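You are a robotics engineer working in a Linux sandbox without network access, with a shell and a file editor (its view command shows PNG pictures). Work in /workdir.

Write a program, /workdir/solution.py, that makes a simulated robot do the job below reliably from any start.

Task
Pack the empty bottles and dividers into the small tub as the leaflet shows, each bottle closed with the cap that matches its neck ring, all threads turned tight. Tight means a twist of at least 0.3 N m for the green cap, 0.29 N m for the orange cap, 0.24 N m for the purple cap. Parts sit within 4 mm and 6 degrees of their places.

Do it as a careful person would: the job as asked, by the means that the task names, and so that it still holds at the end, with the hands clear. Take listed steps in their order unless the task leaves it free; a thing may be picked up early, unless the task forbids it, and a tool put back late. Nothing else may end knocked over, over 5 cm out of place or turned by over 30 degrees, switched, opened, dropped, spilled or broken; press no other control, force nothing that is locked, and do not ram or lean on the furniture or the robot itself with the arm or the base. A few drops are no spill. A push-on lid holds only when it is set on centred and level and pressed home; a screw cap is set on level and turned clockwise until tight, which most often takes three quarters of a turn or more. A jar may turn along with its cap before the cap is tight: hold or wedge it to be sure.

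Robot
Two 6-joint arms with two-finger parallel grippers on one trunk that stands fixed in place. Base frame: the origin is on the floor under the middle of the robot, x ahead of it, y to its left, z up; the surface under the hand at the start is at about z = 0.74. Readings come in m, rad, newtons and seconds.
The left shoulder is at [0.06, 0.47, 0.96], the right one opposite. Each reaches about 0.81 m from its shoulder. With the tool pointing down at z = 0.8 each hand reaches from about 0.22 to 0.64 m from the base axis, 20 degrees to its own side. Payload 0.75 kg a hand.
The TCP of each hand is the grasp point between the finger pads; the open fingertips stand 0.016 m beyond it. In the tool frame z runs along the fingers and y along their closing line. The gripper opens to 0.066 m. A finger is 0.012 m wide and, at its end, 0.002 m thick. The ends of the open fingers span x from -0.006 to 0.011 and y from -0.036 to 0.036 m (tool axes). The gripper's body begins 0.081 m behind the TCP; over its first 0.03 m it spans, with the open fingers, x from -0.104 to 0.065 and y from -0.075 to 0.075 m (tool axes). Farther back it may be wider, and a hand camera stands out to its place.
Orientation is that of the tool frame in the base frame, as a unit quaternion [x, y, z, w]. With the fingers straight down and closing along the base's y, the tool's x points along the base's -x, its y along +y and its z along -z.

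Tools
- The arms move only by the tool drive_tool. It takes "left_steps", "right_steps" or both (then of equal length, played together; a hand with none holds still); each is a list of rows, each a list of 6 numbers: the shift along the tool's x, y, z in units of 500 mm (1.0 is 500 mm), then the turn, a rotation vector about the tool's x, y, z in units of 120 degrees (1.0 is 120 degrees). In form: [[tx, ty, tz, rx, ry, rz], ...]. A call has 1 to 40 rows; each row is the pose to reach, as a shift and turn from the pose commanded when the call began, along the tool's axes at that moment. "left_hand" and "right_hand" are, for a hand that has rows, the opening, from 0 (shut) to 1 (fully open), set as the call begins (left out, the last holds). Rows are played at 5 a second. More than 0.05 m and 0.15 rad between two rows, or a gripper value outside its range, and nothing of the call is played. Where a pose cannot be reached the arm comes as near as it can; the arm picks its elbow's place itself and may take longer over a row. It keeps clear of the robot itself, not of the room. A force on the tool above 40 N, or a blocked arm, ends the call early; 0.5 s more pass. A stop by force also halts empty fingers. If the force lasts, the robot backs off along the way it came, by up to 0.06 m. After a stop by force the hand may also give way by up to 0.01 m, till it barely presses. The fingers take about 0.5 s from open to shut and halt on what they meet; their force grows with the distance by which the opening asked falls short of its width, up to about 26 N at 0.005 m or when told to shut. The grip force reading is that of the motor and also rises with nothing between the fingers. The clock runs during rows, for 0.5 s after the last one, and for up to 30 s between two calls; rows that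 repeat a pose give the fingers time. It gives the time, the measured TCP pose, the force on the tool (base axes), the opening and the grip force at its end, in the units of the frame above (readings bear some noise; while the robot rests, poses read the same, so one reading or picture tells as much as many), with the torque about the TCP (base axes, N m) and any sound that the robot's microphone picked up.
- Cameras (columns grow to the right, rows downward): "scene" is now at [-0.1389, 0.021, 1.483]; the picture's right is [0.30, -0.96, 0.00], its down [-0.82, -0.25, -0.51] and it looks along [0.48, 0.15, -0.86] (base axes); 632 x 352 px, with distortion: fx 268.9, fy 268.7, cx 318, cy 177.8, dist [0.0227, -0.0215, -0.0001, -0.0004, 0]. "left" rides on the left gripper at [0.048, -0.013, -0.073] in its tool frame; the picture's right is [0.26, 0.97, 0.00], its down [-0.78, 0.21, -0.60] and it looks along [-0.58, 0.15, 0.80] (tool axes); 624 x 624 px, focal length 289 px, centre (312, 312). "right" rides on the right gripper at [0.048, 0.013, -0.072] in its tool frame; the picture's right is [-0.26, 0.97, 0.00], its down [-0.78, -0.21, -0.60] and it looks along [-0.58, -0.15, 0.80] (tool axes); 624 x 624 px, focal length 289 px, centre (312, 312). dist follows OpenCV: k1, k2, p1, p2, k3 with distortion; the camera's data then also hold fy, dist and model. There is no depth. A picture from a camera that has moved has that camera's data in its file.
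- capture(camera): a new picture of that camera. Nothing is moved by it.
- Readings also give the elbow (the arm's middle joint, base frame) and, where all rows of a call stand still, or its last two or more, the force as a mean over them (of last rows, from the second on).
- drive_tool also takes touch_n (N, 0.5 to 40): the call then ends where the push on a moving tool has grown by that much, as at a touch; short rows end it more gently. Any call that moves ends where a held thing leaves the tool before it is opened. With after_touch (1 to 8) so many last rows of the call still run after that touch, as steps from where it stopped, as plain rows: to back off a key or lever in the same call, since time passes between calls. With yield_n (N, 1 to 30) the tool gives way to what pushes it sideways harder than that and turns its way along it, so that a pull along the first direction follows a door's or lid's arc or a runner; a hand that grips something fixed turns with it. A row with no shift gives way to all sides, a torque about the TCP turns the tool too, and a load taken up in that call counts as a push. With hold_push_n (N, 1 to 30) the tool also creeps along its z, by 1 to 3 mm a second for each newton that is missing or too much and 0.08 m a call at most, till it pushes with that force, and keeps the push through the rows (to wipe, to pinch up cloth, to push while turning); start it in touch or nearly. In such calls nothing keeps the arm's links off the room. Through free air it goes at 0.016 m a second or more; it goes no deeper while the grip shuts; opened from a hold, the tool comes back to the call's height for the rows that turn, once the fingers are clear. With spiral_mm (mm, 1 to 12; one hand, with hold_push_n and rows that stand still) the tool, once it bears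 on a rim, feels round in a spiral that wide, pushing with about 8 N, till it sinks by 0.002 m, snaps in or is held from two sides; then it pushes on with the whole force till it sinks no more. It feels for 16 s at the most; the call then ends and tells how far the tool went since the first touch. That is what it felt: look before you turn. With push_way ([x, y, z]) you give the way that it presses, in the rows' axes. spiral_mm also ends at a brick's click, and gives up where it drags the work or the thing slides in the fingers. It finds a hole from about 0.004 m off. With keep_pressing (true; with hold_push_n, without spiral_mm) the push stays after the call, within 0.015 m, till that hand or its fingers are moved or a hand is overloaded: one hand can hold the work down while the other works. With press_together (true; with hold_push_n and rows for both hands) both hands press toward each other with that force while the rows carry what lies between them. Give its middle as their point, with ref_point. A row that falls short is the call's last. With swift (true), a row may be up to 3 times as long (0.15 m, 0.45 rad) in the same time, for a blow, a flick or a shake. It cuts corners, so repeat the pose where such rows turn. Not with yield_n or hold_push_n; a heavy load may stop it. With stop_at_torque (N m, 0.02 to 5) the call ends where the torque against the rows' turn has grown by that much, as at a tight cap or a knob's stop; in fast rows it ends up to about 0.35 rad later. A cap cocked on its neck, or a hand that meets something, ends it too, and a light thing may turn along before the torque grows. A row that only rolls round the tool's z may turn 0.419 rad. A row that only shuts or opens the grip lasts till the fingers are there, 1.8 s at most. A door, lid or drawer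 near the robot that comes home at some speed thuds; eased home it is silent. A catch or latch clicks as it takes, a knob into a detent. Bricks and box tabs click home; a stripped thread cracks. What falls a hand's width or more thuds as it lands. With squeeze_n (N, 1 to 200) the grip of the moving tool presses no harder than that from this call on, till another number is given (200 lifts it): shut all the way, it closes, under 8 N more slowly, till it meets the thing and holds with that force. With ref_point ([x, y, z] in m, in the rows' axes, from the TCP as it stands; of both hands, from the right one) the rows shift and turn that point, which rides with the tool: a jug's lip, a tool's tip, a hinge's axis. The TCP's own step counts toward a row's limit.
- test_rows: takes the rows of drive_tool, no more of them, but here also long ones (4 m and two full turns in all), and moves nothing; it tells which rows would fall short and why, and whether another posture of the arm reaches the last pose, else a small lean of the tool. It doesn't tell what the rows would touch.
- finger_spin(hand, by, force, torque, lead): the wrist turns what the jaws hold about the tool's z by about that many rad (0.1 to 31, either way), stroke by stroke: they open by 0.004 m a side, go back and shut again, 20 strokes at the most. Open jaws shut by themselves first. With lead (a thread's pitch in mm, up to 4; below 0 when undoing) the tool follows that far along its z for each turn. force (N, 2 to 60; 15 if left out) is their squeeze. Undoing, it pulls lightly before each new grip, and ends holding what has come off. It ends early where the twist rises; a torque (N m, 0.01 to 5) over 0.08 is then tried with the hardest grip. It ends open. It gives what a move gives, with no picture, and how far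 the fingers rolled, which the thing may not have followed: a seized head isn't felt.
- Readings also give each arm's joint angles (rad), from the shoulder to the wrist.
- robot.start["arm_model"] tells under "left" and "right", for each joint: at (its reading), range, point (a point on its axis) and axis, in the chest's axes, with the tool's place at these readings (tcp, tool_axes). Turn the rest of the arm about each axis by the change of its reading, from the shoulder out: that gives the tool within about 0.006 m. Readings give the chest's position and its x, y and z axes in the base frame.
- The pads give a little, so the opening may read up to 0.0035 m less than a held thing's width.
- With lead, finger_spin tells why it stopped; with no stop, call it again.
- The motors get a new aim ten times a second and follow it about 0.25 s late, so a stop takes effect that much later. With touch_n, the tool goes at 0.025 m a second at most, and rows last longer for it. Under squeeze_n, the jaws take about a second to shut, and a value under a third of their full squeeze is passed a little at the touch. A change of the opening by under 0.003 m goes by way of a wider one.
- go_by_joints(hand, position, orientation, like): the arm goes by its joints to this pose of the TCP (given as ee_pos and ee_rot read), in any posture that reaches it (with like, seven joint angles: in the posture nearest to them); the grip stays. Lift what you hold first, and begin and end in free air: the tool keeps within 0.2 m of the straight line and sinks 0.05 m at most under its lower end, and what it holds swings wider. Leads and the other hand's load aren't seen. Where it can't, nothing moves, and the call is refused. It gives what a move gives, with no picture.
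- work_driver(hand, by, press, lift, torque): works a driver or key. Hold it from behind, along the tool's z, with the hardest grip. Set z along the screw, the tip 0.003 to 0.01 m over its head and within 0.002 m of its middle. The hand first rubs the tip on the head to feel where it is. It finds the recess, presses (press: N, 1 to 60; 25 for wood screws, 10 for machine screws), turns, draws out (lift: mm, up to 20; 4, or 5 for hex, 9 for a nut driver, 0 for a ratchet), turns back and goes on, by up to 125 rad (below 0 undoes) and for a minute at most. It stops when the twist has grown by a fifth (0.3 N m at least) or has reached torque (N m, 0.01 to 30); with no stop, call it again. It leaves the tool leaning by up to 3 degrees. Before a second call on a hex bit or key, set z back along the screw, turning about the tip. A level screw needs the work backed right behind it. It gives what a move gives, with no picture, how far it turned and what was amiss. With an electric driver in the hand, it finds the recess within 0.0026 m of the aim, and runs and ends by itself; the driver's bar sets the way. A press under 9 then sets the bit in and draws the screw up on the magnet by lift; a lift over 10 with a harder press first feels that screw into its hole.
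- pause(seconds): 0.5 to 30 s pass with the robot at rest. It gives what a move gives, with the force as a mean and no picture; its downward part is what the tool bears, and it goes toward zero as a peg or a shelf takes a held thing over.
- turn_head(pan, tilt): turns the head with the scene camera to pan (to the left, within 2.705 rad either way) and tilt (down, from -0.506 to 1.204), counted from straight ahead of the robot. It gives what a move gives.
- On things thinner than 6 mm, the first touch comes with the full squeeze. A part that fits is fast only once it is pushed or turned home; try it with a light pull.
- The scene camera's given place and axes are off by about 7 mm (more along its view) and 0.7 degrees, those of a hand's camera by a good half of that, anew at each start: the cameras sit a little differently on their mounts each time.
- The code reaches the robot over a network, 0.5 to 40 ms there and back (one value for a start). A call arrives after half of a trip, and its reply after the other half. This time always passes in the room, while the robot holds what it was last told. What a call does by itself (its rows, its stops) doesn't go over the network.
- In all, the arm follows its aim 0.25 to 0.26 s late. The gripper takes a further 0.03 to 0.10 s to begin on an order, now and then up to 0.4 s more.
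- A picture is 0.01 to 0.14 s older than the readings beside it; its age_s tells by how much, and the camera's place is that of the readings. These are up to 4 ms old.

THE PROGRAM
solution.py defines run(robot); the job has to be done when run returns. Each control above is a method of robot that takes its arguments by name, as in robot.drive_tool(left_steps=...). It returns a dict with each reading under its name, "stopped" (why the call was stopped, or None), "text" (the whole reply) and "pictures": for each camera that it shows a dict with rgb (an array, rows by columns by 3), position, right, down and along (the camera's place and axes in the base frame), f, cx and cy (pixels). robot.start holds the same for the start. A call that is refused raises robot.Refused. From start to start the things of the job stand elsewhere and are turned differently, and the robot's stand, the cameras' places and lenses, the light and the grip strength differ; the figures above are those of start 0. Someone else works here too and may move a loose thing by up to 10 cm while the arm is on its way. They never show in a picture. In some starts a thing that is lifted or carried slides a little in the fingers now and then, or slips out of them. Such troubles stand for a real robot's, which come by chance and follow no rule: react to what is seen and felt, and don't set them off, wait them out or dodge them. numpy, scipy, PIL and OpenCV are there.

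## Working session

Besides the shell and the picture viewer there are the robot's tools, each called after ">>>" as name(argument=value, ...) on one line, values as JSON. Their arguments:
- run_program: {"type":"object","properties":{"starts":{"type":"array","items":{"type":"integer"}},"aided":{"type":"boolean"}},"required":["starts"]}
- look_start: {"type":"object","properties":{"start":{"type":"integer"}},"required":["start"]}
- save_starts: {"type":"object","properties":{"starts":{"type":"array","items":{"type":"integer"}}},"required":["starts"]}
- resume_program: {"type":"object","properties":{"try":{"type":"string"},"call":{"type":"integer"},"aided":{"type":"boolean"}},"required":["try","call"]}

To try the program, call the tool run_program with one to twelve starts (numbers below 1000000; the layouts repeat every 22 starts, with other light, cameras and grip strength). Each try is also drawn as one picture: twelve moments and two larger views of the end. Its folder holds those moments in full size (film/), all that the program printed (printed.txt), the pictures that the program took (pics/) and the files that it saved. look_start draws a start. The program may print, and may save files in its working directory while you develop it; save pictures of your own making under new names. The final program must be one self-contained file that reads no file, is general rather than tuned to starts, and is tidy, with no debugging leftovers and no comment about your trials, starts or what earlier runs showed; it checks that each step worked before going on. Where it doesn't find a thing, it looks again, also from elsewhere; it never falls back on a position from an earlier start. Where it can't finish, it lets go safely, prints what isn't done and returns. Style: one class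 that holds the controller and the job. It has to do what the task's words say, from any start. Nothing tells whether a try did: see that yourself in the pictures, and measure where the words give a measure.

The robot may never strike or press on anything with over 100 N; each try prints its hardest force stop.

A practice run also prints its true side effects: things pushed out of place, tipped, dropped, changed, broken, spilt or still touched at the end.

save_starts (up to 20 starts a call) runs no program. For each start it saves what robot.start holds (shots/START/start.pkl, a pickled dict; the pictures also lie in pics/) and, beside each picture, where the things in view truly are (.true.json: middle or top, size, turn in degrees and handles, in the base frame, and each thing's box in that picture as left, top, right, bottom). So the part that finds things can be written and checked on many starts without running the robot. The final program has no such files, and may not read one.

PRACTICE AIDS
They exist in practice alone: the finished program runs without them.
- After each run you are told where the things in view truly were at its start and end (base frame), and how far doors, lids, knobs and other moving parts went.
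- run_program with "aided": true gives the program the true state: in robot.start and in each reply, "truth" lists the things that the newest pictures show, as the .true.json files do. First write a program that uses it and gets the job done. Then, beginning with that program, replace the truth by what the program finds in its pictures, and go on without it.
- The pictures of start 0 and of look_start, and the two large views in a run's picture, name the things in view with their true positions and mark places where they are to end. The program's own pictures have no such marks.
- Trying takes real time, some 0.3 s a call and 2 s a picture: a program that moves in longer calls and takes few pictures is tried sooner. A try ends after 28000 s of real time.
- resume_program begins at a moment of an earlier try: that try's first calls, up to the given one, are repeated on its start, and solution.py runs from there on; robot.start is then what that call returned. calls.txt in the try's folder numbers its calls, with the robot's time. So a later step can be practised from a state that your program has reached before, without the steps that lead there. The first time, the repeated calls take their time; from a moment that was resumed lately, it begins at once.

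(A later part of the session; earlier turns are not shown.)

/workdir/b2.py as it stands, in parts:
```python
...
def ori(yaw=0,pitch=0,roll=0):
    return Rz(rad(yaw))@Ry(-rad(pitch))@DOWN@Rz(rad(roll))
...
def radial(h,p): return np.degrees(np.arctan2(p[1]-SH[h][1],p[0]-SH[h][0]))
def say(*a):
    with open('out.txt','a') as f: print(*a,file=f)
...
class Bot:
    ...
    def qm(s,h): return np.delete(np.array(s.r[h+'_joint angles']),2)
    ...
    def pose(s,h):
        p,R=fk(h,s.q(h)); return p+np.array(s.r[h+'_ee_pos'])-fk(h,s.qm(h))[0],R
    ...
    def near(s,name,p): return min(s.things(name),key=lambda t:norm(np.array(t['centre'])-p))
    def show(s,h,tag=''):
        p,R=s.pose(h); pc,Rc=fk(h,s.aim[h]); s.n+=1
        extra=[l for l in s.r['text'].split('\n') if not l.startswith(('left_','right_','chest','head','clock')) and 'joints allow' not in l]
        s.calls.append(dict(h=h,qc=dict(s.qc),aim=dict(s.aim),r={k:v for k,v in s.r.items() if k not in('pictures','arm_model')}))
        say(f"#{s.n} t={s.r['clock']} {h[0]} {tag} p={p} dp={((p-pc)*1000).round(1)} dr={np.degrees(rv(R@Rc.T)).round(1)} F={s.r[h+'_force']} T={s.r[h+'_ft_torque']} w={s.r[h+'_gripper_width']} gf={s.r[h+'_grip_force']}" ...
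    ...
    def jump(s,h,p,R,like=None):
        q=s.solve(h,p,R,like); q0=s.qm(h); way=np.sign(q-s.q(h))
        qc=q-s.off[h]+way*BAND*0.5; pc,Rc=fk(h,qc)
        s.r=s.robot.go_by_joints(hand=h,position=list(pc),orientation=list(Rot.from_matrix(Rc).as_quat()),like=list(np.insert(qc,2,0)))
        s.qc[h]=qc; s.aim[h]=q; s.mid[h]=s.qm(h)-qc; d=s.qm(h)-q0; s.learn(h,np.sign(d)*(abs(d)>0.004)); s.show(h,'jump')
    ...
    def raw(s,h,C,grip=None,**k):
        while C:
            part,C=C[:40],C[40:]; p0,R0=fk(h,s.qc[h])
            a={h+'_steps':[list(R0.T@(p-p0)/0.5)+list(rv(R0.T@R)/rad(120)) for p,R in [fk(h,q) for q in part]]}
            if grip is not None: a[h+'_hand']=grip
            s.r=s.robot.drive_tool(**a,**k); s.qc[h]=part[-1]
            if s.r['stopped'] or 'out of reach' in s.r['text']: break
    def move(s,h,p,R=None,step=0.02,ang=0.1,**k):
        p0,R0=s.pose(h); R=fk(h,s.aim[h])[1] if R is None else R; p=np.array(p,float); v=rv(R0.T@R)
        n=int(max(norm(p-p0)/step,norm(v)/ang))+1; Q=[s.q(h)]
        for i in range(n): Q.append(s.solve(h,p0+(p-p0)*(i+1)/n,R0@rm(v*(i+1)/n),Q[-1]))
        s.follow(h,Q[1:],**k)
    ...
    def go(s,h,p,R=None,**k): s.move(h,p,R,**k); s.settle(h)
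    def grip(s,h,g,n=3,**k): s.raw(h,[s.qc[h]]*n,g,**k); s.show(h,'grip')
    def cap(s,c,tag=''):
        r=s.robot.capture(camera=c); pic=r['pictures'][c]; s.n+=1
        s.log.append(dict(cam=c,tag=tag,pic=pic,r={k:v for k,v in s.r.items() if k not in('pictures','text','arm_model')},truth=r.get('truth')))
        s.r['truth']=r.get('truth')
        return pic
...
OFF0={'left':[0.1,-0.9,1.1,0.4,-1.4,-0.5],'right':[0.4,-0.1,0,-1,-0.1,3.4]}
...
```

```bash
cd /workdir; grep -v settle runs/011_start0/out.txt | sed -E "s/ dr=[^]]*\]//; s/ t=[0-9.]+ l//; s/gf=.*N?//; s/mean.*//" | paste -sd' ' | sed 's/ #/\n#/g' | sed -E 's/ +/ /g' | cut -c1-230 | tail -39; grep "^#" runs/011_start0/out.txt | tail -8 | sed 's/.*gf=//' | cut -c1-250
```

```text
#15 grip p=[0.3006 0.4548 0.7595] dp=[-2.4 0.8 0.5] F=[9.4, -1.1, -3.4] T=[-0.02, 0.2, 0.09] w=0.0302 cap [0.301, 0.456, 0.748] -90.0 0 bottle [0.507, 0.159, 0.838] -7.0 0 q6 0.061 
#17 p=[0.3019 0.4559 0.9616] dp=[-1.1 1.9 2.6] F=[1.8, 1.0, -9.3] T=[-0.08, -0.38, 0.0] w=0.0302 
#18 jump p=[0.5055 0.1595 0.9717] dp=[ -1.5 0.5 -10.3] F=[-22.4, 16.0, -7.7] T=[-0.21, -0.39, -0.02] w=0.0302 
#19 p=[0.5071 0.1579 0.9602] dp=[ 0.1 -1.1 -6.8] F=[26.1, -17.6, 5.1] T=[0.28, 0.29, -0.02] w=0.0302 cap [0.507, 0.161, 0.957] 25.0 1 bottle [0.507, 0.159, 0.838] -7.0 0 q6 2.621 [-0.001 0.0001 -0.0126]
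#27 p=[0.5077 0.1596 0.9514] dp=[-0.3 0.7 -2.6] F=[7.8, -6.4, 5.4] T=[0.27, 0.24, -0.04] w=0.0302 cap [0.51, 0.16, 0.941] 25.0 1 bottle [0.507, 0.159, 0.838] -7.0 0 q6 2.616 
#34 p=[0.5025 0.1561 0.9551] dp=[-5.5 -2.8 3.1] F=[-8.8, 6.3, -8.3] T=[-0.15, -0.4, 0.0] w=0.0302 cap [0.502, 0.156, 0.943] 26.0 1 bottle [0.507, 0.159, 0.838] -7.0 0 q6 2.642 
#35 p=[0.5074 0.1579 0.9526] dp=[-0.6 -1. 2.6] F=[15.3, -10.0, 1.5] T=[0.12, 0.29, 0.01] w=0.0302 cap [0.506, 0.158, 0.941] 26.0 0 bottle [0.507, 0.159, 0.838] -7.0 0 q6 2.628 
#36 p=[0.507 0.1583 0.9507] dp=[-1. -0.6 2.7] F=[21.3, -14.1, 3.7] T=[0.13, 0.35, 0.01] w=0.0302 cap [0.506, 0.159, 0.939] 26.0 0 bottle [0.507, 0.159, 0.838] -7.0 0 q6 2.628 
#37 p=[0.5075 0.1585 0.9488] dp=[-0.5 -0.4 2.8] F=[-14.2, 10.6, -2.2] T=[-0.08, -0.04, -0.06] w=0.0302 cap [0.507, 0.159, 0.937] 26.0 0 bottle [0.507, 0.159, 0.838] -7.0 0 q6 2.628 
#38 p=[0.5076 0.159 0.9479] dp=[-0.3 0.1 3.9] F=[1.3, -0.7, -2.3] T=[-0.13, 0.07, 0.0] w=0.0302 cap [0.507, 0.159, 0.936] 26.0 0 bottle [0.507, 0.159, 0.838] -7.0 0 q6 2.628 
#39 p=[0.5064 0.1561 0.944 ] dp=[-1.6 -2.8 2. ] F=[23.0, -16.2, 4.8] T=[0.32, 0.27, 0.0] w=0.0302 cap [0.506, 0.156, 0.932] 26.0 1 bottle [0.505, 0.155, 0.838] -7.0 1 q6 2.628 
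#40 p=[0.5078 0.1589 0.9437] dp=[-0.2 0. 3.7] F=[23.1, -15.5, 6.4] T=[0.12, 0.36, 0.01] w=0.0302 cap [0.507, 0.159, 0.932] 26.0 0 bottle [0.507, 0.159, 0.838] -7.0 0 q6 2.628 
#41 p=[0.5082 0.1593 0.9438] dp=[0.2 0.4 5.8] F=[-1.3, 1.9, 6.7] T=[0.51, 0.15, 0.0] w=0.0302 cap [0.508, 0.159, 0.932] 26.0 1 bottle [0.507, 0.159, 0.838] -7.0 0 q6 2.627 
#42 p=[0.5081 0.1578 0.9435] dp=[ 0.1 -1.1 7.5] F=[11.3, -7.3, 15.0] T=[0.28, 0.44, 0.02] w=0.0302 cap [0.507, 0.158, 0.931] 26.0 0 bottle [0.507, 0.158, 0.838] -7.0 0 q6 2.627 
#43 p=[0.5087 0.1575 0.9434] dp=[ 0.7 -1.4 9.4] F=[14.0, -8.9, 17.1] T=[0.47, 0.28, 0.03] w=0.0302 cap [0.508, 0.157, 0.931] 26.0 0 bottle [0.508, 0.158, 0.838] -7.0 0 q6 2.627 
#45 p=[0.5084 0.1575 0.9434] dp=[ 0.4 -1.3 9.4] F=[-1.4, 1.6, 8.3] T=[-0.06, -0.41, 0.04] w=0.0302 cap [0.508, 0.157, 0.931] 15.0 0 bottle [0.508, 0.158, 0.838] -7.0 0 q6 2.433 
#46 p=[0.5085 0.1566 0.9431] dp=[ 0.6 -2.2 9.1] F=[15.9, -10.5, 20.5] T=[0.35, 0.43, 0.06] w=0.0302 cap [0.508, 0.157, 0.931] 3.0 0 bottle [0.508, 0.157, 0.838] -8.0 0 q6 2.234 
#47 p=[0.5079 0.157 0.9434] dp=[-0. -1.8 9.4] F=[-1.4, 1.0, 11.6] T=[0.05, 0.18, 0.04] w=0.0302 cap [0.507, 0.157, 0.931] -8.0 0 bottle [0.507, 0.157, 0.838] -8.0 0 q6 2.035 
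#48 p=[0.5078 0.1567 0.9432] dp=[-0.1 -2.1 9.2] F=[-0.3, 1.0, 14.4] T=[0.12, 0.25, 0.05] w=0.0302 cap [0.507, 0.157, 0.931] -20.0 1 bottle [0.507, 0.157, 0.838] -9.0 0 q6 1.831 
#49 p=[0.5079 0.1565 0.943 ] dp=[-0. -2.3 9. ] F=[7.4, -4.8, 16.0] T=[0.11, 0.23, 0.08] w=0.0302 cap [0.507, 0.156, 0.931] -31.0 1 bottle [0.508, 0.157, 0.838] -10.0 1 q6 1.634 
#50 p=[0.5076 0.1565 0.943 ] dp=[-0.3 -2.3 9. ] F=[-2.8, 2.6, 11.6] T=[-0.08, -0.08, 0.05] w=0.0302 cap [0.506, 0.156, 0.931] -42.0 1 bottle [0.508, 0.157, 0.838] -11.0 1 q6 1.433 
#51 p=[0.5075 0.1568 0.943 ] dp=[-0.4 -2. 9. ] F=[-13.4, 9.6, 6.5] T=[-0.14, -0.2, 0.07] w=0.0302 cap [0.506, 0.157, 0.931] -54.0 1 bottle [0.508, 0.157, 0.838] -12.0 1 q6 1.232 
#52 p=[0.5084 0.1567 0.9424] dp=[ 0.5 -2.1 8.4] F=[15.4, -10.1, 22.0] T=[0.37, 0.59, 0.03] w=0.0302 cap [0.507, 0.156, 0.931] -65.0 1 bottle [0.508, 0.156, 0.838] -13.0 0 q6 1.035 
#53 p=[0.5079 0.157 0.9425] dp=[-0. -1.8 8.5] F=[-10.6, 7.1, 5.5] T=[-0.22, -0.3, 0.04] w=0.0302 cap [0.507, 0.157, 0.931] -77.0 1 bottle [0.508, 0.156, 0.838] -14.0 1 q6 0.834 
#54 p=[0.5095 0.1561 0.9423] dp=[ 1.6 -2.7 8.3] F=[15.4, -10.5, 24.0] T=[0.42, 0.51, 0.06] w=0.0302 cap [0.508, 0.156, 0.93] -88.0 1 bottle [0.508, 0.156, 0.838] -15.0 0 q6 0.634 
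#55 p=[0.5082 0.1568 0.9422] dp=[ 0.3 -2. 8.2] F=[-1.2, 1.4, 9.1] T=[0.01, -0.06, 0.01] w=0.0302 cap [0.507, 0.157, 0.931] -100.0 0 bottle [0.508, 0.156, 0.838] -16.0 1 q6 0.433 
#56 p=[0.5082 0.1566 0.942 ] dp=[ 0.3 -2.2 8. ] F=[8.9, -7.1, 17.9] T=[0.25, 0.36, 0.06] w=0.0302 cap [0.507, 0.157, 0.93] -111.0 1 bottle [0.508, 0.156, 0.838] -16.0 0 q6 0.232 
#57 p=[0.5081 0.1563 0.9419] dp=[ 0.2 -2.5 7.9] F=[-2.4, 2.6, 9.8] T=[-0.11, -0.21, 0.02] w=0.0302 cap [0.507, 0.156, 0.93] -123.0 1 bottle [0.508, 0.156, 0.838] -17.0 0 q6 0.031 
#58 p=[0.508 0.156 0.942] dp=[ 0.1 -2.8 8. ] F=[9.9, -6.9, 18.0] T=[0.27, 0.39, 0.06] w=0.0302 cap [0.507, 0.156, 0.93] -134.0 1 bottle [0.508, 0.156, 0.838] -17.0 0 q6 -0.169 
#59 p=[0.5076 0.156 0.942 ] dp=[-0.3 -2.8 8. ] F=[-15.8, 10.5, 4.2] T=[-0.24, -0.36, 0.05] w=0.0302 cap [0.506, 0.156, 0.93] -146.0 1 bottle [0.507, 0.156, 0.838] -18.0 1 q6 -0.37 
#60 p=[0.5084 0.1554 0.9416] dp=[ 0.4 -3.4 7.6] F=[0.5, 0.2, 13.9] T=[-0.31, -0.06, 0.05] w=0.0302 cap [0.507, 0.156, 0.93] -157.0 1 bottle [0.508, 0.156, 0.838] -18.0 0 q6 -0.569 
#61 p=[0.5076 0.1554 0.9413] dp=[-0.4 -3.4 7.3] F=[-1.8, 1.1, 12.3] T=[-0.28, -0.03, 0.04] w=0.0302 cap [0.507, 0.155, 0.93] -169.0 1 bottle [0.508, 0.156, 0.838] -19.0 1 q6 -0.768 
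#62 p=[0.5081 0.1554 0.9409] dp=[ 0.1 -3.5 6.9] F=[15.6, -10.8, 22.7] T=[0.27, 0.59, 0.06] w=0.0302 cap [0.507, 0.155, 0.93] 180.0 1 bottle [0.508, 0.155, 0.838] -20.0 0 q6 -0.972 
#63 p=[0.509 0.1551 0.9406] dp=[ 1. -3.8 6.6] F=[11.7, -7.6, 26.1] T=[0.24, 0.63, 0.02] w=0.0302 cap [0.508, 0.155, 0.93] 168.0 1 bottle [0.509, 0.155, 0.838] -20.0 0 q6 -1.171 
#64 p=[0.5097 0.1546 0.9399] dp=[ 1.8 -4.3 5.9] F=[15.9, -10.5, 30.2] T=[0.17, 0.65, 0.08] w=0.0304 cap [0.509, 0.154, 0.929] 157.0 0 bottle [0.509, 0.155, 0.838] -21.0 0 q6 -1.367 
#65 p=[0.51 0.1544 0.9396] dp=[ 2.1 -4.4 5.6] F=[15.7, -10.4, 31.7] T=[0.29, 0.5, 0.06] w=0.0306 cap [0.51, 0.154, 0.929] 146.0 0 bottle [0.51, 0.155, 0.838] -21.0 0 q6 -1.566 
#66 p=[0.5105 0.155 0.9395] dp=[ 2.5 -3.8 5.5] F=[10.7, -7.5, 31.4] T=[0.24, 0.6, 0.07] w=0.0306 cap [0.51, 0.155, 0.929] 134.0 0 bottle [0.51, 0.155, 0.838] -22.0 0 q6 -1.761 
#67 p=[0.5107 0.1548 0.9393] dp=[ 2.7 -4. 5.3] F=[8.5, -5.2, 30.6] T=[0.31, 0.41, 0.07] w=0.0306 cap [0.51, 0.154, 0.929] 122.0 0 bottle [0.51, 0.155, 0.838] -22.0 0 q6 -1.97 
#68 p=[0.5117 0.1539 0.9388] dp=[ 3.7 -4.9 4.8] F=[-11.2, 8.7, -3.2] T=[-0.28, -0.26, -0.03] w=0.0304 cap [0.512, 0.154, 0.93] 111.0 0 bottle [0.511, 0.154, 0.838] -22.0 0 q6 -2.166 
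26.0 
25.9 
26.2 
25.7 
26.5 
25.5 
25.8 
26.1 stopped in row 3 (left hand): the force on the tool passed its limit at 40 N (the readings are from after the stop); the commanded pose is now the measured one stops so far: 1, the hardest at 40 N stopped in row 3 (left hand): the force on the t
```

```bash
cd /workdir; tail -12 runs/011_start0/calls.txt | paste -sd' '; cp b2.py solution.py; cat >> solution.py <<'E'
def main(robot,b):
    h='left'
    def tr():
        c=b.near('orange cap',b.pose(h)[0]); t=b.near('peach',P)
        say('   cap',c['centre'],c['yaw'],c['tilt'],'bottle',t['centre'],t['yaw'],t['tilt'],'q6',b.qm(h)[5])
    P=np.array([0.511,0.154,0.932]); y=radial(h,P)
    b.grip(h,0.7,3); b.move(h,P+[0,0,0.035]); b.jump(h,P+[0,0,0.04],ori(y,0,-150)); b.go(h,P+[0,0,0.03]); b.go(h,P+[0,0,0.011]); tr()
    b.grip(h,0,4); tr()
    for k in range(26):
        q=b.qc[h].copy(); b.raw(h,[q-[0,0,0,0,0,0.2*i] for i in(0.5,1,1)],hold_push_n=6 if k<18 else 15 if k<22 else 20); b.show(h); tr()
    b.cap(h)
    b.r=robot.finger_spin(hand=h,by=3,force=30,torque=0.45,lead=3); b.show(h); tr()
E
```

```text
121 123.8 s drive_tool 122 124.9 s drive_tool 123 126.1 s drive_tool 124 127.2 s drive_tool 125 128.3 s drive_tool 126 129.5 s drive_tool 127 130.6 s drive_tool 128 131.8 s drive_tool 129 132.9 s drive_tool 130 134.3 s drive_tool 131 134.3 s capture 132 134.3 s capture
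```

>>> resume_program(try="runs/011_start0", call=130, aided=true)

```text
start 0: the program ran to its end; ended at 218 s after 44 calls; force stops 1, the hardest at 40 N; side effects: none; picture: runs/012_start0/film.png
truly, at the start (base frame, m): small tub middle [0.526, 0.101, 0.785], turned 82.0 degrees; long divider middle [0.393, 0.102, 0.796], turned -103.0 degrees; short divider middle [0.323, 0.117, 0.796], turned -103.0 degrees; short divider middle [0.358, 0.11, 0.796], turned -103.0 degrees; small lime bottle middle [0.494, 0.287, 0.767], turned 95.0 degrees; small lime bottle middle [0.571, -0.322, 0.767], turned 89.0 degrees; small peach bottle middle [0.483, -0.188, 0.767], turned -92.0 degrees; small peach bottle middle [0.53, 0.51, 0.767], turned -90.0 degrees; small cherry bottle middle [0.533, 0.383, 0.767], turned 90.0 degrees; small cherry bottle middle [0.522, -0.071, 0.767], turned 90.0 degrees; green cap middle [0.326, -0.209, 0.747], turned -88.0 degrees; green cap middle [0.363, 0.238, 0.747], turned -87.0 degrees; orange cap middle [0.303, 0.454, 0.747], turned -90.0 degrees; orange cap middle [0.306, -0.049, 0.747], turned -93.0 degrees; purple cap middle [0.358, -0.283, 0.747], turned -91.0 degrees; purple cap middle [0.329, 0.388, 0.747], turned -91.0 degrees
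truly, at the end (base frame, m): small tub middle [0.527, 0.101, 0.785], turned 82.0 degrees; long divider middle [0.393, 0.102, 0.796], turned -103.0 degrees; short divider middle [0.323, 0.117, 0.796], turned -103.0 degrees; short divider middle [0.358, 0.11, 0.796], turned -103.0 degrees; small lime bottle middle [0.494, 0.287, 0.767], turned 95.0 degrees; small lime bottle middle [0.571, -0.322, 0.767], turned 89.0 degrees; small peach bottle middle [0.483, -0.188, 0.767], turned -92.0 degrees; small peach bottle middle [0.522, 0.155, 0.838], turned -144.0 degrees; small cherry bottle middle [0.533, 0.383, 0.767], turned 90.0 degrees; small cherry bottle middle [0.522, -0.071, 0.767], turned 90.0 degrees; green cap middle [0.326, -0.209, 0.747], turned -88.0 degrees; green cap middle [0.363, 0.238, 0.747], turned -87.0 degrees; orange cap middle [0.522, 0.155, 0.928], turned 173.0 degrees; orange cap middle [0.306, -0.049, 0.747], turned -93.0 degrees; purple cap middle [0.358, -0.283, 0.747], turned -91.0 degrees; purple cap middle [0.329, 0.388, 0.747], turned -91.0 degrees
```

```bash
cd /workdir; grep -v settle runs/012_start0/out.txt | sed -E "s/ dr=[^]]*\]//; s/ dp=[^]]*\]//; s/ t=[0-9.]+ l//; s/gf=[0-9.]+//" | paste -sd' ' | sed 's/ #/\n#/g' | sed -E 's/ +/ /g' | cut -c1-430 | tail -28
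```

```text
#16 grip p=[0.5137 0.1569 0.9478] F=[7.8, -5.7, 0.0] T=[0.03, 0.09, 0.0] w=0.03 stops so far: 1, the hardest at 40 N cap [0.513, 0.156, 0.93] 111.0 1 bottle [0.512, 0.155, 0.839] -22.0 1 q6 2.616
#17 p=[0.515 0.1568 0.9471] F=[21.3, -15.0, 9.1] T=[0.38, 0.39, 0.07] w=0.03 stops so far: 1, the hardest at 40 N cap [0.515, 0.156, 0.93] 99.0 0 bottle [0.514, 0.155, 0.838] -34.0 0 q6 2.416
#18 p=[0.5152 0.1568 0.9469] F=[20.6, -14.8, 10.3] T=[0.3, 0.57, 0.08] w=0.03 stops so far: 1, the hardest at 40 N cap [0.515, 0.155, 0.929] 88.0 0 bottle [0.515, 0.155, 0.838] -36.0 0 q6 2.217
#19 p=[0.5151 0.1571 0.947 ] F=[-7.6, 4.8, 0.2] T=[-0.11, -0.1, 0.04] w=0.03 stops so far: 1, the hardest at 40 N cap [0.514, 0.156, 0.929] 76.0 0 bottle [0.515, 0.155, 0.838] -38.0 0 q6 2.016
#20 p=[0.5154 0.1565 0.9466] F=[15.9, -11.2, 15.5] T=[0.44, 0.75, 0.03] w=0.03 stops so far: 1, the hardest at 40 N cap [0.514, 0.155, 0.929] 65.0 1 bottle [0.515, 0.155, 0.838] -44.0 0 q6 1.819
#21 p=[0.5152 0.1561 0.9466] F=[2.1, -2.0, 6.3] T=[-0.07, 0.33, 0.06] w=0.03 stops so far: 1, the hardest at 40 N cap [0.514, 0.155, 0.929] 53.0 1 bottle [0.515, 0.155, 0.838] -44.0 1 q6 1.616
#22 p=[0.5163 0.1564 0.9463] F=[17.5, -12.0, 16.4] T=[0.35, 0.59, 0.02] w=0.03 stops so far: 1, the hardest at 40 N cap [0.515, 0.155, 0.929] 42.0 1 bottle [0.516, 0.154, 0.838] -48.0 1 q6 1.414
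#23 p=[0.5164 0.1564 0.9466] F=[6.7, -4.3, 10.6] T=[-0.02, 0.21, 0.04] w=0.03 stops so far: 1, the hardest at 40 N cap [0.515, 0.155, 0.929] 31.0 1 bottle [0.516, 0.154, 0.838] -49.0 1 q6 1.218
#24 p=[0.5169 0.1559 0.9464] F=[17.7, -12.5, 15.9] T=[0.2, 0.55, 0.04] w=0.03 stops so far: 1, the hardest at 40 N cap [0.515, 0.155, 0.929] 19.0 1 bottle [0.516, 0.154, 0.838] -50.0 1 q6 1.018
#25 p=[0.516 0.1553 0.9465] F=[-8.4, 4.7, 2.9] T=[-0.53, -0.29, 0.07] w=0.03 stops so far: 1, the hardest at 40 N cap [0.514, 0.155, 0.929] 8.0 1 bottle [0.516, 0.154, 0.838] -51.0 1 q6 0.822
#26 p=[0.516 0.155 0.9464] F=[-13.0, 7.2, 2.2] T=[-0.44, -0.43, 0.03] w=0.0302 stops so far: 1, the hardest at 40 N cap [0.514, 0.155, 0.929] -4.0 1 bottle [0.515, 0.154, 0.838] -51.0 1 q6 0.616
#27 p=[0.5167 0.1543 0.9459] F=[8.7, -5.9, 12.8] T=[-0.14, 0.05, 0.04] w=0.0302 stops so far: 1, the hardest at 40 N cap [0.515, 0.155, 0.929] -15.0 1 bottle [0.516, 0.154, 0.838] -52.0 1 q6 0.417
#28 p=[0.5154 0.1543 0.9462] F=[-16.9, 11.7, -0.4] T=[-0.57, -0.33, 0.06] w=0.0302 stops so far: 1, the hardest at 40 N cap [0.513, 0.155, 0.929] -27.0 1 bottle [0.515, 0.155, 0.838] -52.0 1 q6 0.22
#29 p=[0.5165 0.1536 0.9457] F=[10.3, -8.2, 16.3] T=[-0.15, 0.56, 0.03] w=0.0302 stops so far: 1, the hardest at 40 N cap [0.515, 0.155, 0.928] -38.0 1 bottle [0.516, 0.155, 0.838] -53.0 1 q6 0.021
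#30 p=[0.5149 0.1538 0.9459] F=[-13.0, 7.7, 4.1] T=[-0.45, 0.01, 0.02] w=0.0302 stops so far: 1, the hardest at 40 N cap [0.513, 0.155, 0.929] -49.0 2 bottle [0.515, 0.155, 0.838] -54.0 1 q6 -0.18
#31 p=[0.5158 0.1531 0.9454] F=[4.4, -5.0, 13.8] T=[-0.37, 0.3, 0.06] w=0.03 stops so far: 1, the hardest at 40 N cap [0.515, 0.155, 0.928] -61.0 2 bottle [0.516, 0.155, 0.838] -56.0 1 q6 -0.384
#32 p=[0.515 0.1532 0.9456] F=[6.8, -6.4, 15.7] T=[-0.17, 0.8, 0.02] w=0.03 stops so far: 1, the hardest at 40 N cap [0.514, 0.155, 0.928] -72.0 2 bottle [0.516, 0.155, 0.838] -57.0 1 q6 -0.581
#33 p=[0.5146 0.1529 0.9457] F=[-1.7, -0.8, 11.7] T=[-0.27, 0.51, 0.03] w=0.0302 stops so far: 1, the hardest at 40 N cap [0.514, 0.155, 0.928] -83.0 2 bottle [0.517, 0.155, 0.838] -60.0 2 q6 -0.777
#34 p=[0.5146 0.153 0.9456] F=[5.7, -6.6, 15.8] T=[0.01, 1.01, 0.07] w=0.0302 stops so far: 1, the hardest at 40 N cap [0.515, 0.155, 0.928] -95.0 3 bottle [0.517, 0.155, 0.838] -63.0 2 q6 -0.976
#35 p=[0.5177 0.1545 0.9444] F=[10.6, -7.4, 23.5] T=[0.16, 0.79, 0.01] w=0.0302 stops so far: 1, the hardest at 40 N cap [0.518, 0.156, 0.928] -106.0 2 bottle [0.52, 0.154, 0.838] -71.0 2 q6 -1.183
#36 p=[0.5173 0.1537 0.9445] F=[11.2, -10.3, 22.9] T=[0.27, 0.75, 0.09] w=0.0302 stops so far: 1, the hardest at 40 N cap [0.518, 0.155, 0.928] -118.0 2 bottle [0.519, 0.153, 0.838] -79.0 2 q6 -1.382
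#37 p=[0.5169 0.1536 0.9443] F=[1.7, -3.1, 18.3] T=[0.06, 0.25, 0.12] w=0.0302 stops so far: 1, the hardest at 40 N cap [0.518, 0.154, 0.928] -129.0 2 bottle [0.518, 0.152, 0.838] -89.0 1 q6 -1.578
#38 p=[0.5163 0.1538 0.9442] F=[-1.4, -0.5, 18.4] T=[0.28, 0.62, 0.08] w=0.0302 stops so far: 1, the hardest at 40 N cap [0.517, 0.155, 0.928] -141.0 1 bottle [0.517, 0.153, 0.838] -101.0 1 q6 -1.782
#39 p=[0.5186 0.1533 0.9437] F=[-8.3, 4.4, 19.7] T=[0.05, 0.04, 0.13] w=0.0303 stops so far: 1, the hardest at 40 N cap [0.52, 0.154, 0.928] -152.0 1 bottle [0.519, 0.153, 0.838] -110.0 1 q6 -1.981
#40 p=[0.5205 0.1538 0.9433] F=[12.8, -9.7, 31.2] T=[0.26, 0.58, 0.14] w=0.0303 stops so far: 1, the hardest at 40 N cap [0.522, 0.154, 0.928] -164.0 0 bottle [0.521, 0.154, 0.838] -121.0 1 q6 -2.176
#41 p=[0.5205 0.1538 0.9434] F=[-0.3, -0.2, 20.7] T=[-0.21, -0.04, 0.12] w=0.0303 stops so far: 1, the hardest at 40 N cap [0.522, 0.153, 0.928] -174.0 1 bottle [0.522, 0.154, 0.838] -131.0 0 q6 -2.37
#42 p=[0.5224 0.1525 0.9432] F=[0.4, 0.0, 24.4] T=[-0.38, -0.08, 0.12] w=0.0303 stops so far: 1, the hardest at 40 N cap [0.524, 0.152, 0.928] 174.0 1 bottle [0.524, 0.152, 0.838] -143.0 0 q6 -2.574
#44 p=[0.5161 0.1536 1.007 ] F=[6.9, -4.5, 3.1] T=[0.21, 0.11, 0.07] w=0.066 the force on the tool changed by as much as was asked; the commanded pose is now the measured one stops so far: 1, the hardest at 40 N stopped: the force on the tool changed by as much as was asked; the commanded pose is now the measured one fingers rolled: 0.017 strokes: 1 cap [0.522, 0.155, 0.928] 173.0 0 bottle [0.522, 0.155, 0.838] -144.0 0 q6 -3.
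```

```bash
cd /workdir
cp b2.py solution.py; cat >> solution.py <<'E'
def main(robot,b):
    h='left'; L=[]
    for p,R in[([0.48,0.25,0.95],ori(-25)),([0.55,0.2,0.95],ori(-10,60))]:
        b.jump(h,p,R)
        for J,amp in(([0,1],[0.003,0.008]),([2,3],[0.005,0.004]),([4,5],[0.003,0.004])):
            for sg in[1]*6+[-1]*10+[1]*8:
                q=b.qc[h].copy(); q[J]+=sg*np.array(amp); b.raw(h,[q,q]); L.append((J,q,b.qm(h),b.r[h+'_ee_pos'],b.r[h+'_ee_rot']))
    pickle.dump(L,open('fr.pkl','wb'))
E
```

```text
(no output)
```

>>> run_program(starts=[0], aided=true)

```text
start 0: the program ran to its end; ended at 140 s after 146 calls; force stops 0; side effects: none; picture: runs/013_start0/film.png
truly, at the start (base frame, m): small tub middle [0.526, 0.101, 0.785], turned 82.0 degrees; long divider middle [0.393, 0.102, 0.796], turned -103.0 degrees; short divider middle [0.323, 0.117, 0.796], turned -103.0 degrees; short divider middle [0.358, 0.11, 0.796], turned -103.0 degrees; small lime bottle middle [0.494, 0.287, 0.767], turned 95.0 degrees; small lime bottle middle [0.571, -0.322, 0.767], turned 89.0 degrees; small peach bottle middle [0.483, -0.188, 0.767], turned -92.0 degrees; small peach bottle middle [0.53, 0.51, 0.767], turned -90.0 degrees; small cherry bottle middle [0.533, 0.383, 0.767], turned 90.0 degrees; small cherry bottle middle [0.522, -0.071, 0.767], turned 90.0 degrees; green cap middle [0.326, -0.209, 0.747], turned -88.0 degrees; green cap middle [0.363, 0.238, 0.747], turned -87.0 degrees; orange cap middle [0.303, 0.454, 0.747], turned -90.0 degrees; orange cap middle [0.306, -0.049, 0.747], turned -93.0 degrees; purple cap middle [0.358, -0.283, 0.747], turned -91.0 degrees; purple cap middle [0.329, 0.388, 0.747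], turned -91.0 degrees
truly, at the end (base frame, m): small tub middle [0.59, 0.149, 0.785], turned 81.0 degrees; long divider middle [0.393, 0.102, 0.796], turned -103.0 degrees; short divider middle [0.323, 0.117, 0.796], turned -103.0 degrees; short divider middle [0.358, 0.11, 0.796], turned -103.0 degrees; small lime bottle middle [0.494, 0.287, 0.767], turned 95.0 degrees; small lime bottle middle [0.571, -0.322, 0.767], turned 89.0 degrees; small peach bottle middle [0.483, -0.188, 0.767], turned -92.0 degrees; small peach bottle middle [0.53, 0.51, 0.767], turned -90.0 degrees; small cherry bottle middle [0.533, 0.383, 0.767], turned 90.0 degrees; small cherry bottle middle [0.522, -0.071, 0.767], turned 90.0 degrees; green cap middle [0.326, -0.209, 0.747], turned -88.0 degrees; green cap middle [0.363, 0.238, 0.747], turned -87.0 degrees; orange cap middle [0.303, 0.454, 0.747], turned -90.0 degrees; orange cap middle [0.306, -0.049, 0.747], turned -93.0 degrees; purple cap middle [0.358, -0.283, 0.747], turned -91.0 degrees; purple cap middle [0.329, 0.388, 0.747], turned -91.0 degrees
```

```bash
cd /workdir; ls; cat b2.py; cat tr.py; cat mont.py
```

```text
b2.py
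base.py
boxfit.py
e1.py
e2.py
e3.py
e4.py
kin.py
mont.py
pics
runs
sfm.py
sfm0.pkl
sfm9.pkl
shots
solution.py
start0
tr.py
v
import numpy as np, pickle, time
import cv2
from scipy.spatial.transform import Rotation as Rot
np.set_printoptions(precision=4,suppress=True,linewidth=200)
DOWN=np.array([[-1,0,0],[0,1,0],[0,0,-1.]])
def Rz(a): c,s=np.cos(a),np.sin(a); return np.array([[c,-s,0],[s,c,0],[0,0,1.]])
def Ry(a): c,s=np.cos(a),np.sin(a); return np.array([[c,0,s],[0,1.,0],[-s,0,c]])
def Rx(a): c,s=np.cos(a),np.sin(a); return np.array([[1.,0,0],[0,c,-s],[0,s,c]])
rad=np.radians; norm=np.linalg.norm; Z=np.array([0,0,1.])
SIDE={'left':1,'right':-1}
SH={h:np.array([0.06,0.47*s,0.96]) for h,s in SIDE.items()}
LO=np.array([-3.054,-1.815,0.035,-3.054,-1.8326,-3.054]); HI=np.array([3.054,1.2217,3.1067,3.054,2.199,3.054])
UP=np.hypot(0.0595,0.3); UA=np.arctan2(0.0595,0.3)
def fk(h,q,full=False):
    s=-SIDE[h]
    R1=Rz(s*q[0])@Ry(q[1]); e=SH[h]+R1@[0.0595,0,0.3]
    R2=R1@Ry(q[2]); w=e+R2@[0,0,0.3]
    R=R2@Rz(s*q[3])@Ry(q[4])@Rz(s*q[5]); p=w+R@[0,0,0.1998]
    return (p,R,e,w) if full else (p,R)
def ik(h,p,R):
    s=-SIDE[h]; w=np.array(p)-R[:,2]*0.1998-SH[h]
    r=np.hypot(w[0],w[1]); d=np.hypot(r,w[2])
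    c=(d*d-UP**2-0.09)/(2*UP*0.3)
    if abs(c)>1: return []
    b=np.arccos(c); q1=np.arctan2(w[1],w[0])
    q2=np.arctan2(r,w[2])-np.arctan2(0.3*np.sin(b),UP+0.3*np.cos(b))-UA; q3=b+UA
    M=(Rz(q1)@Ry(q2+q3)).T@R
    out=[]
    for sg in(1,-1):
        q5=sg*np.arccos(np.clip(M[2,2],-1,1))
        q4=np.arctan2(sg*M[1,2],sg*M[0,2]); q6=np.arctan2(sg*M[2,1],-sg*M[2,0])
        q=np.array([s*q1,q2,q3,s*q4,q5,s*q6])
        if np.all(q>=LO) and np.all(q<=HI): out.append(q)
    return out
def ori(yaw=0,pitch=0,roll=0):
    return Rz(rad(yaw))@Ry(-rad(pitch))@DOWN@Rz(rad(roll))
def rv(R): return Rot.from_matrix(R).as_rotvec()
def rm(v): return Rot.from_rotvec(v).as_matrix()
def radial(h,p): return np.degrees(np.arctan2(p[1]-SH[h][1],p[0]-SH[h][0]))
def say(*a):
    with open('out.txt','a') as f: print(*a,file=f)
BAND=np.array([4,18,9,8,6,8])*1e-3
class Bot:
    def __init__(s,robot,off):
        s.robot=robot; s.r=robot.start; s.log=[]; s.n=0; s.calls=[]
        s.off={h:rad(off[h]) for h in SIDE}
        s.qc={h:s.qm(h) for h in SIDE}; s.mid={h:np.zeros(6) for h in SIDE}; s.aim={h:s.q(h) for h in SIDE}
    def qm(s,h): return np.delete(np.array(s.r[h+'_joint angles']),2)
    def q(s,h): return s.qm(h)+s.off[h]
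    def pose(s,h):
        p,R=fk(h,s.q(h)); return p+np.array(s.r[h+'_ee_pos'])-fk(h,s.qm(h))[0],R
    def solve(s,h,p,R,like=None):
        like=s.aim[h] if like is None else like
        return min(ik(h,p,R),key=lambda q:np.abs(q-like).sum())
    def things(s,name): return [t for t in s.r['truth'] if name in t['name']]
    def near(s,name,p): return min(s.things(name),key=lambda t:norm(np.array(t['centre'])-p))
    def show(s,h,tag=''):
        p,R=s.pose(h); pc,Rc=fk(h,s.aim[h]); s.n+=1
        extra=[l for l in s.r['text'].split('\n') if not l.startswith(('left_','right_','chest','head','clock')) and 'joints allow' not in l]
        s.calls.append(dict(h=h,qc=dict(s.qc),aim=dict(s.aim),r={k:v for k,v in s.r.items() if k not in('pictures','arm_model')}))
        say(f"#{s.n} t={s.r['clock']} {h[0]} {tag} p={p} dp={((p-pc)*1000).round(1)} dr={np.degrees(rv(R@Rc.T)).round(1)} F={s.r[h+'_force']} T={s.r[h+'_ft_torque']} w={s.r[h+'_gripper_width']} gf={s.r[h+'_grip_force']}",s.r['stopped'] or '',*extra)
    def learn(s,h,way):
        err=s.qm(h)-s.qc[h]
        s.mid[h]=np.where(way!=0,err+way*BAND,s.mid[h])
    def jump(s,h,p,R,like=None):
        q=s.solve(h,p,R,like); q0=s.qm(h); way=np.sign(q-s.q(h))
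        qc=q-s.off[h]+way*BAND*0.5; pc,Rc=fk(h,qc)
        s.r=s.robot.go_by_joints(hand=h,position=list(pc),orientation=list(Rot.from_matrix(Rc).as_quat()),like=list(np.insert(qc,2,0)))
        s.qc[h]=qc; s.aim[h]=q; s.mid[h]=s.qm(h)-qc; d=s.qm(h)-q0; s.learn(h,np.sign(d)*(abs(d)>0.004)); s.show(h,'jump')
    def follow(s,h,Q,hold=1,grip=None,free=True,tag='',**k):
        q0=s.qm(h); prev=s.q(h); qc=s.qc[h].copy(); way=np.zeros(6); C=[]
        for i,q in enumerate(Q):
            d=q-prev; go=np.abs(d)>0.0012; way=np.where(go,np.sign(d),way)
            if i==0 and len(Q)>1: C.append(np.where(go,prev-s.off[h]-s.mid[h]+way*BAND,qc))
            qc=np.where(go,q-s.off[h]-s.mid[h]+way*BAND,qc); prev=np.where(go,q,prev); C.append(qc)
        C+=[C[-1]]*hold
        s.raw(h,C,grip,**k); s.aim[h]=Q[-1]
        if s.r['stopped'] or 'hold_push_n' in k or 'out of reach' in s.r['text']: s.qc[h]=s.qm(h)-s.mid[h]
        elif free:
            d=s.qm(h)-q0; s.learn(h,way*((abs(d)>0.002)&((len(Q)>1)|(d*way>0))))
            s.mid[h]=np.where((way!=0)&(abs(d)<=0.002),np.clip(s.mid[h],s.qm(h)-s.qc[h]-BAND,s.qm(h)-s.qc[h]+BAND),s.mid[h])
        s.show(h,tag)
    def raw(s,h,C,grip=None,**k):
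        while C:
            part,C=C[:40],C[40:]; p0,R0=fk(h,s.qc[h])
            a={h+'_steps':[list(R0.T@(p-p0)/0.5)+list(rv(R0.T@R)/rad(120)) for p,R in [fk(h,q) for q in part]]}
            if grip is not None: a[h+'_hand']=grip
            s.r=s.robot.drive_tool(**a,**k); s.qc[h]=part[-1]
            if s.r['stopped'] or 'out of reach' in s.r['text']: break
    def move(s,h,p,R=None,step=0.02,ang=0.1,**k):
        p0,R0=s.pose(h); R=fk(h,s.aim[h])[1] if R is None else R; p=np.array(p,float); v=rv(R0.T@R)
        n=int(max(norm(p-p0)/step,norm(v)/ang))+1; Q=[s.q(h)]
        for i in range(n): Q.append(s.solve(h,p0+(p-p0)*(i+1)/n,R0@rm(v*(i+1)/n),Q[-1]))
        s.follow(h,Q[1:],**k)
    def settle(s,h,tol=0.0008,n=5):
        for i in range(n):
            p,R=s.pose(h); pc,Rc=fk(h,s.aim[h])
            if norm(p-pc)<tol and norm(rv(R.T@Rc))<tol*10: return
            s.follow(h,[s.aim[h]],tag='settle')
    def go(s,h,p,R=None,**k): s.move(h,p,R,**k); s.settle(h)
    def grip(s,h,g,n=3,**k): s.raw(h,[s.qc[h]]*n,g,**k); s.show(h,'grip')
    def cap(s,c,tag=''):
        r=s.robot.capture(camera=c); pic=r['pictures'][c]; s.n+=1
        s.log.append(dict(cam=c,tag=tag,pic=pic,r={k:v for k,v in s.r.items() if k not in('pictures','text','arm_model')},truth=r.get('truth')))
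        s.r['truth']=r.get('truth')
        return pic
    def save(s): pickle.dump(s.log,open('log.pkl','wb')); pickle.dump(s.calls,open('calls.pkl','wb'))
OFF0={'left':[0.1,-0.9,1.1,0.4,-1.4,-0.5],'right':[0.4,-0.1,0,-1,-0.1,3.4]}
def run(robot):
    b=Bot(robot,OFF0)
    try: main(robot,b)
    finally: b.save()
import json
def truth(s):
    th={}
    for c in ['scene','left','right']:
        for t in json.load(open(f'/workdir/shots/{s}/pics/000_{c}.true.json'))['things']:
            th[(t['name'],tuple(t['centre']))]=t
    return list(th.values())
import sys,glob
from PIL import Image, ImageEnhance, ImageDraw
def mont(fs,out='v/a.png',cols=3,sz=624,br=1.4):
    W=Image.new('RGB',(sz*cols,sz*((len(fs)+cols-1)//cols)))
    for i,f in enumerate(fs):
        im=Image.open(f).convert('RGB')
        if 'scene' not in f: im=im.rotate(180)
        im=ImageEnhance.Brightness(im).enhance(br)
        im=im.resize((sz,int(sz*im.size[1]/im.size[0])),Image.LANCZOS)
        ImageDraw.Draw(im).text((5,5),f.split('/')[-1],fill=(255,255,0))
        W.paste(im,(sz*(i%cols),sz*(i//cols)))
    W.save(out)
if __name__=='__main__':
    fs=sorted(glob.glob(sys.argv[1]))
    if len(sys.argv)>2: fs=eval('fs[%s]'%sys.argv[2])
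    mont(fs,cols=int(sys.argv[3]) if len(sys.argv)>3 else 3,sz=int(sys.argv[4]) if len(sys.argv)>4 else 624)
```

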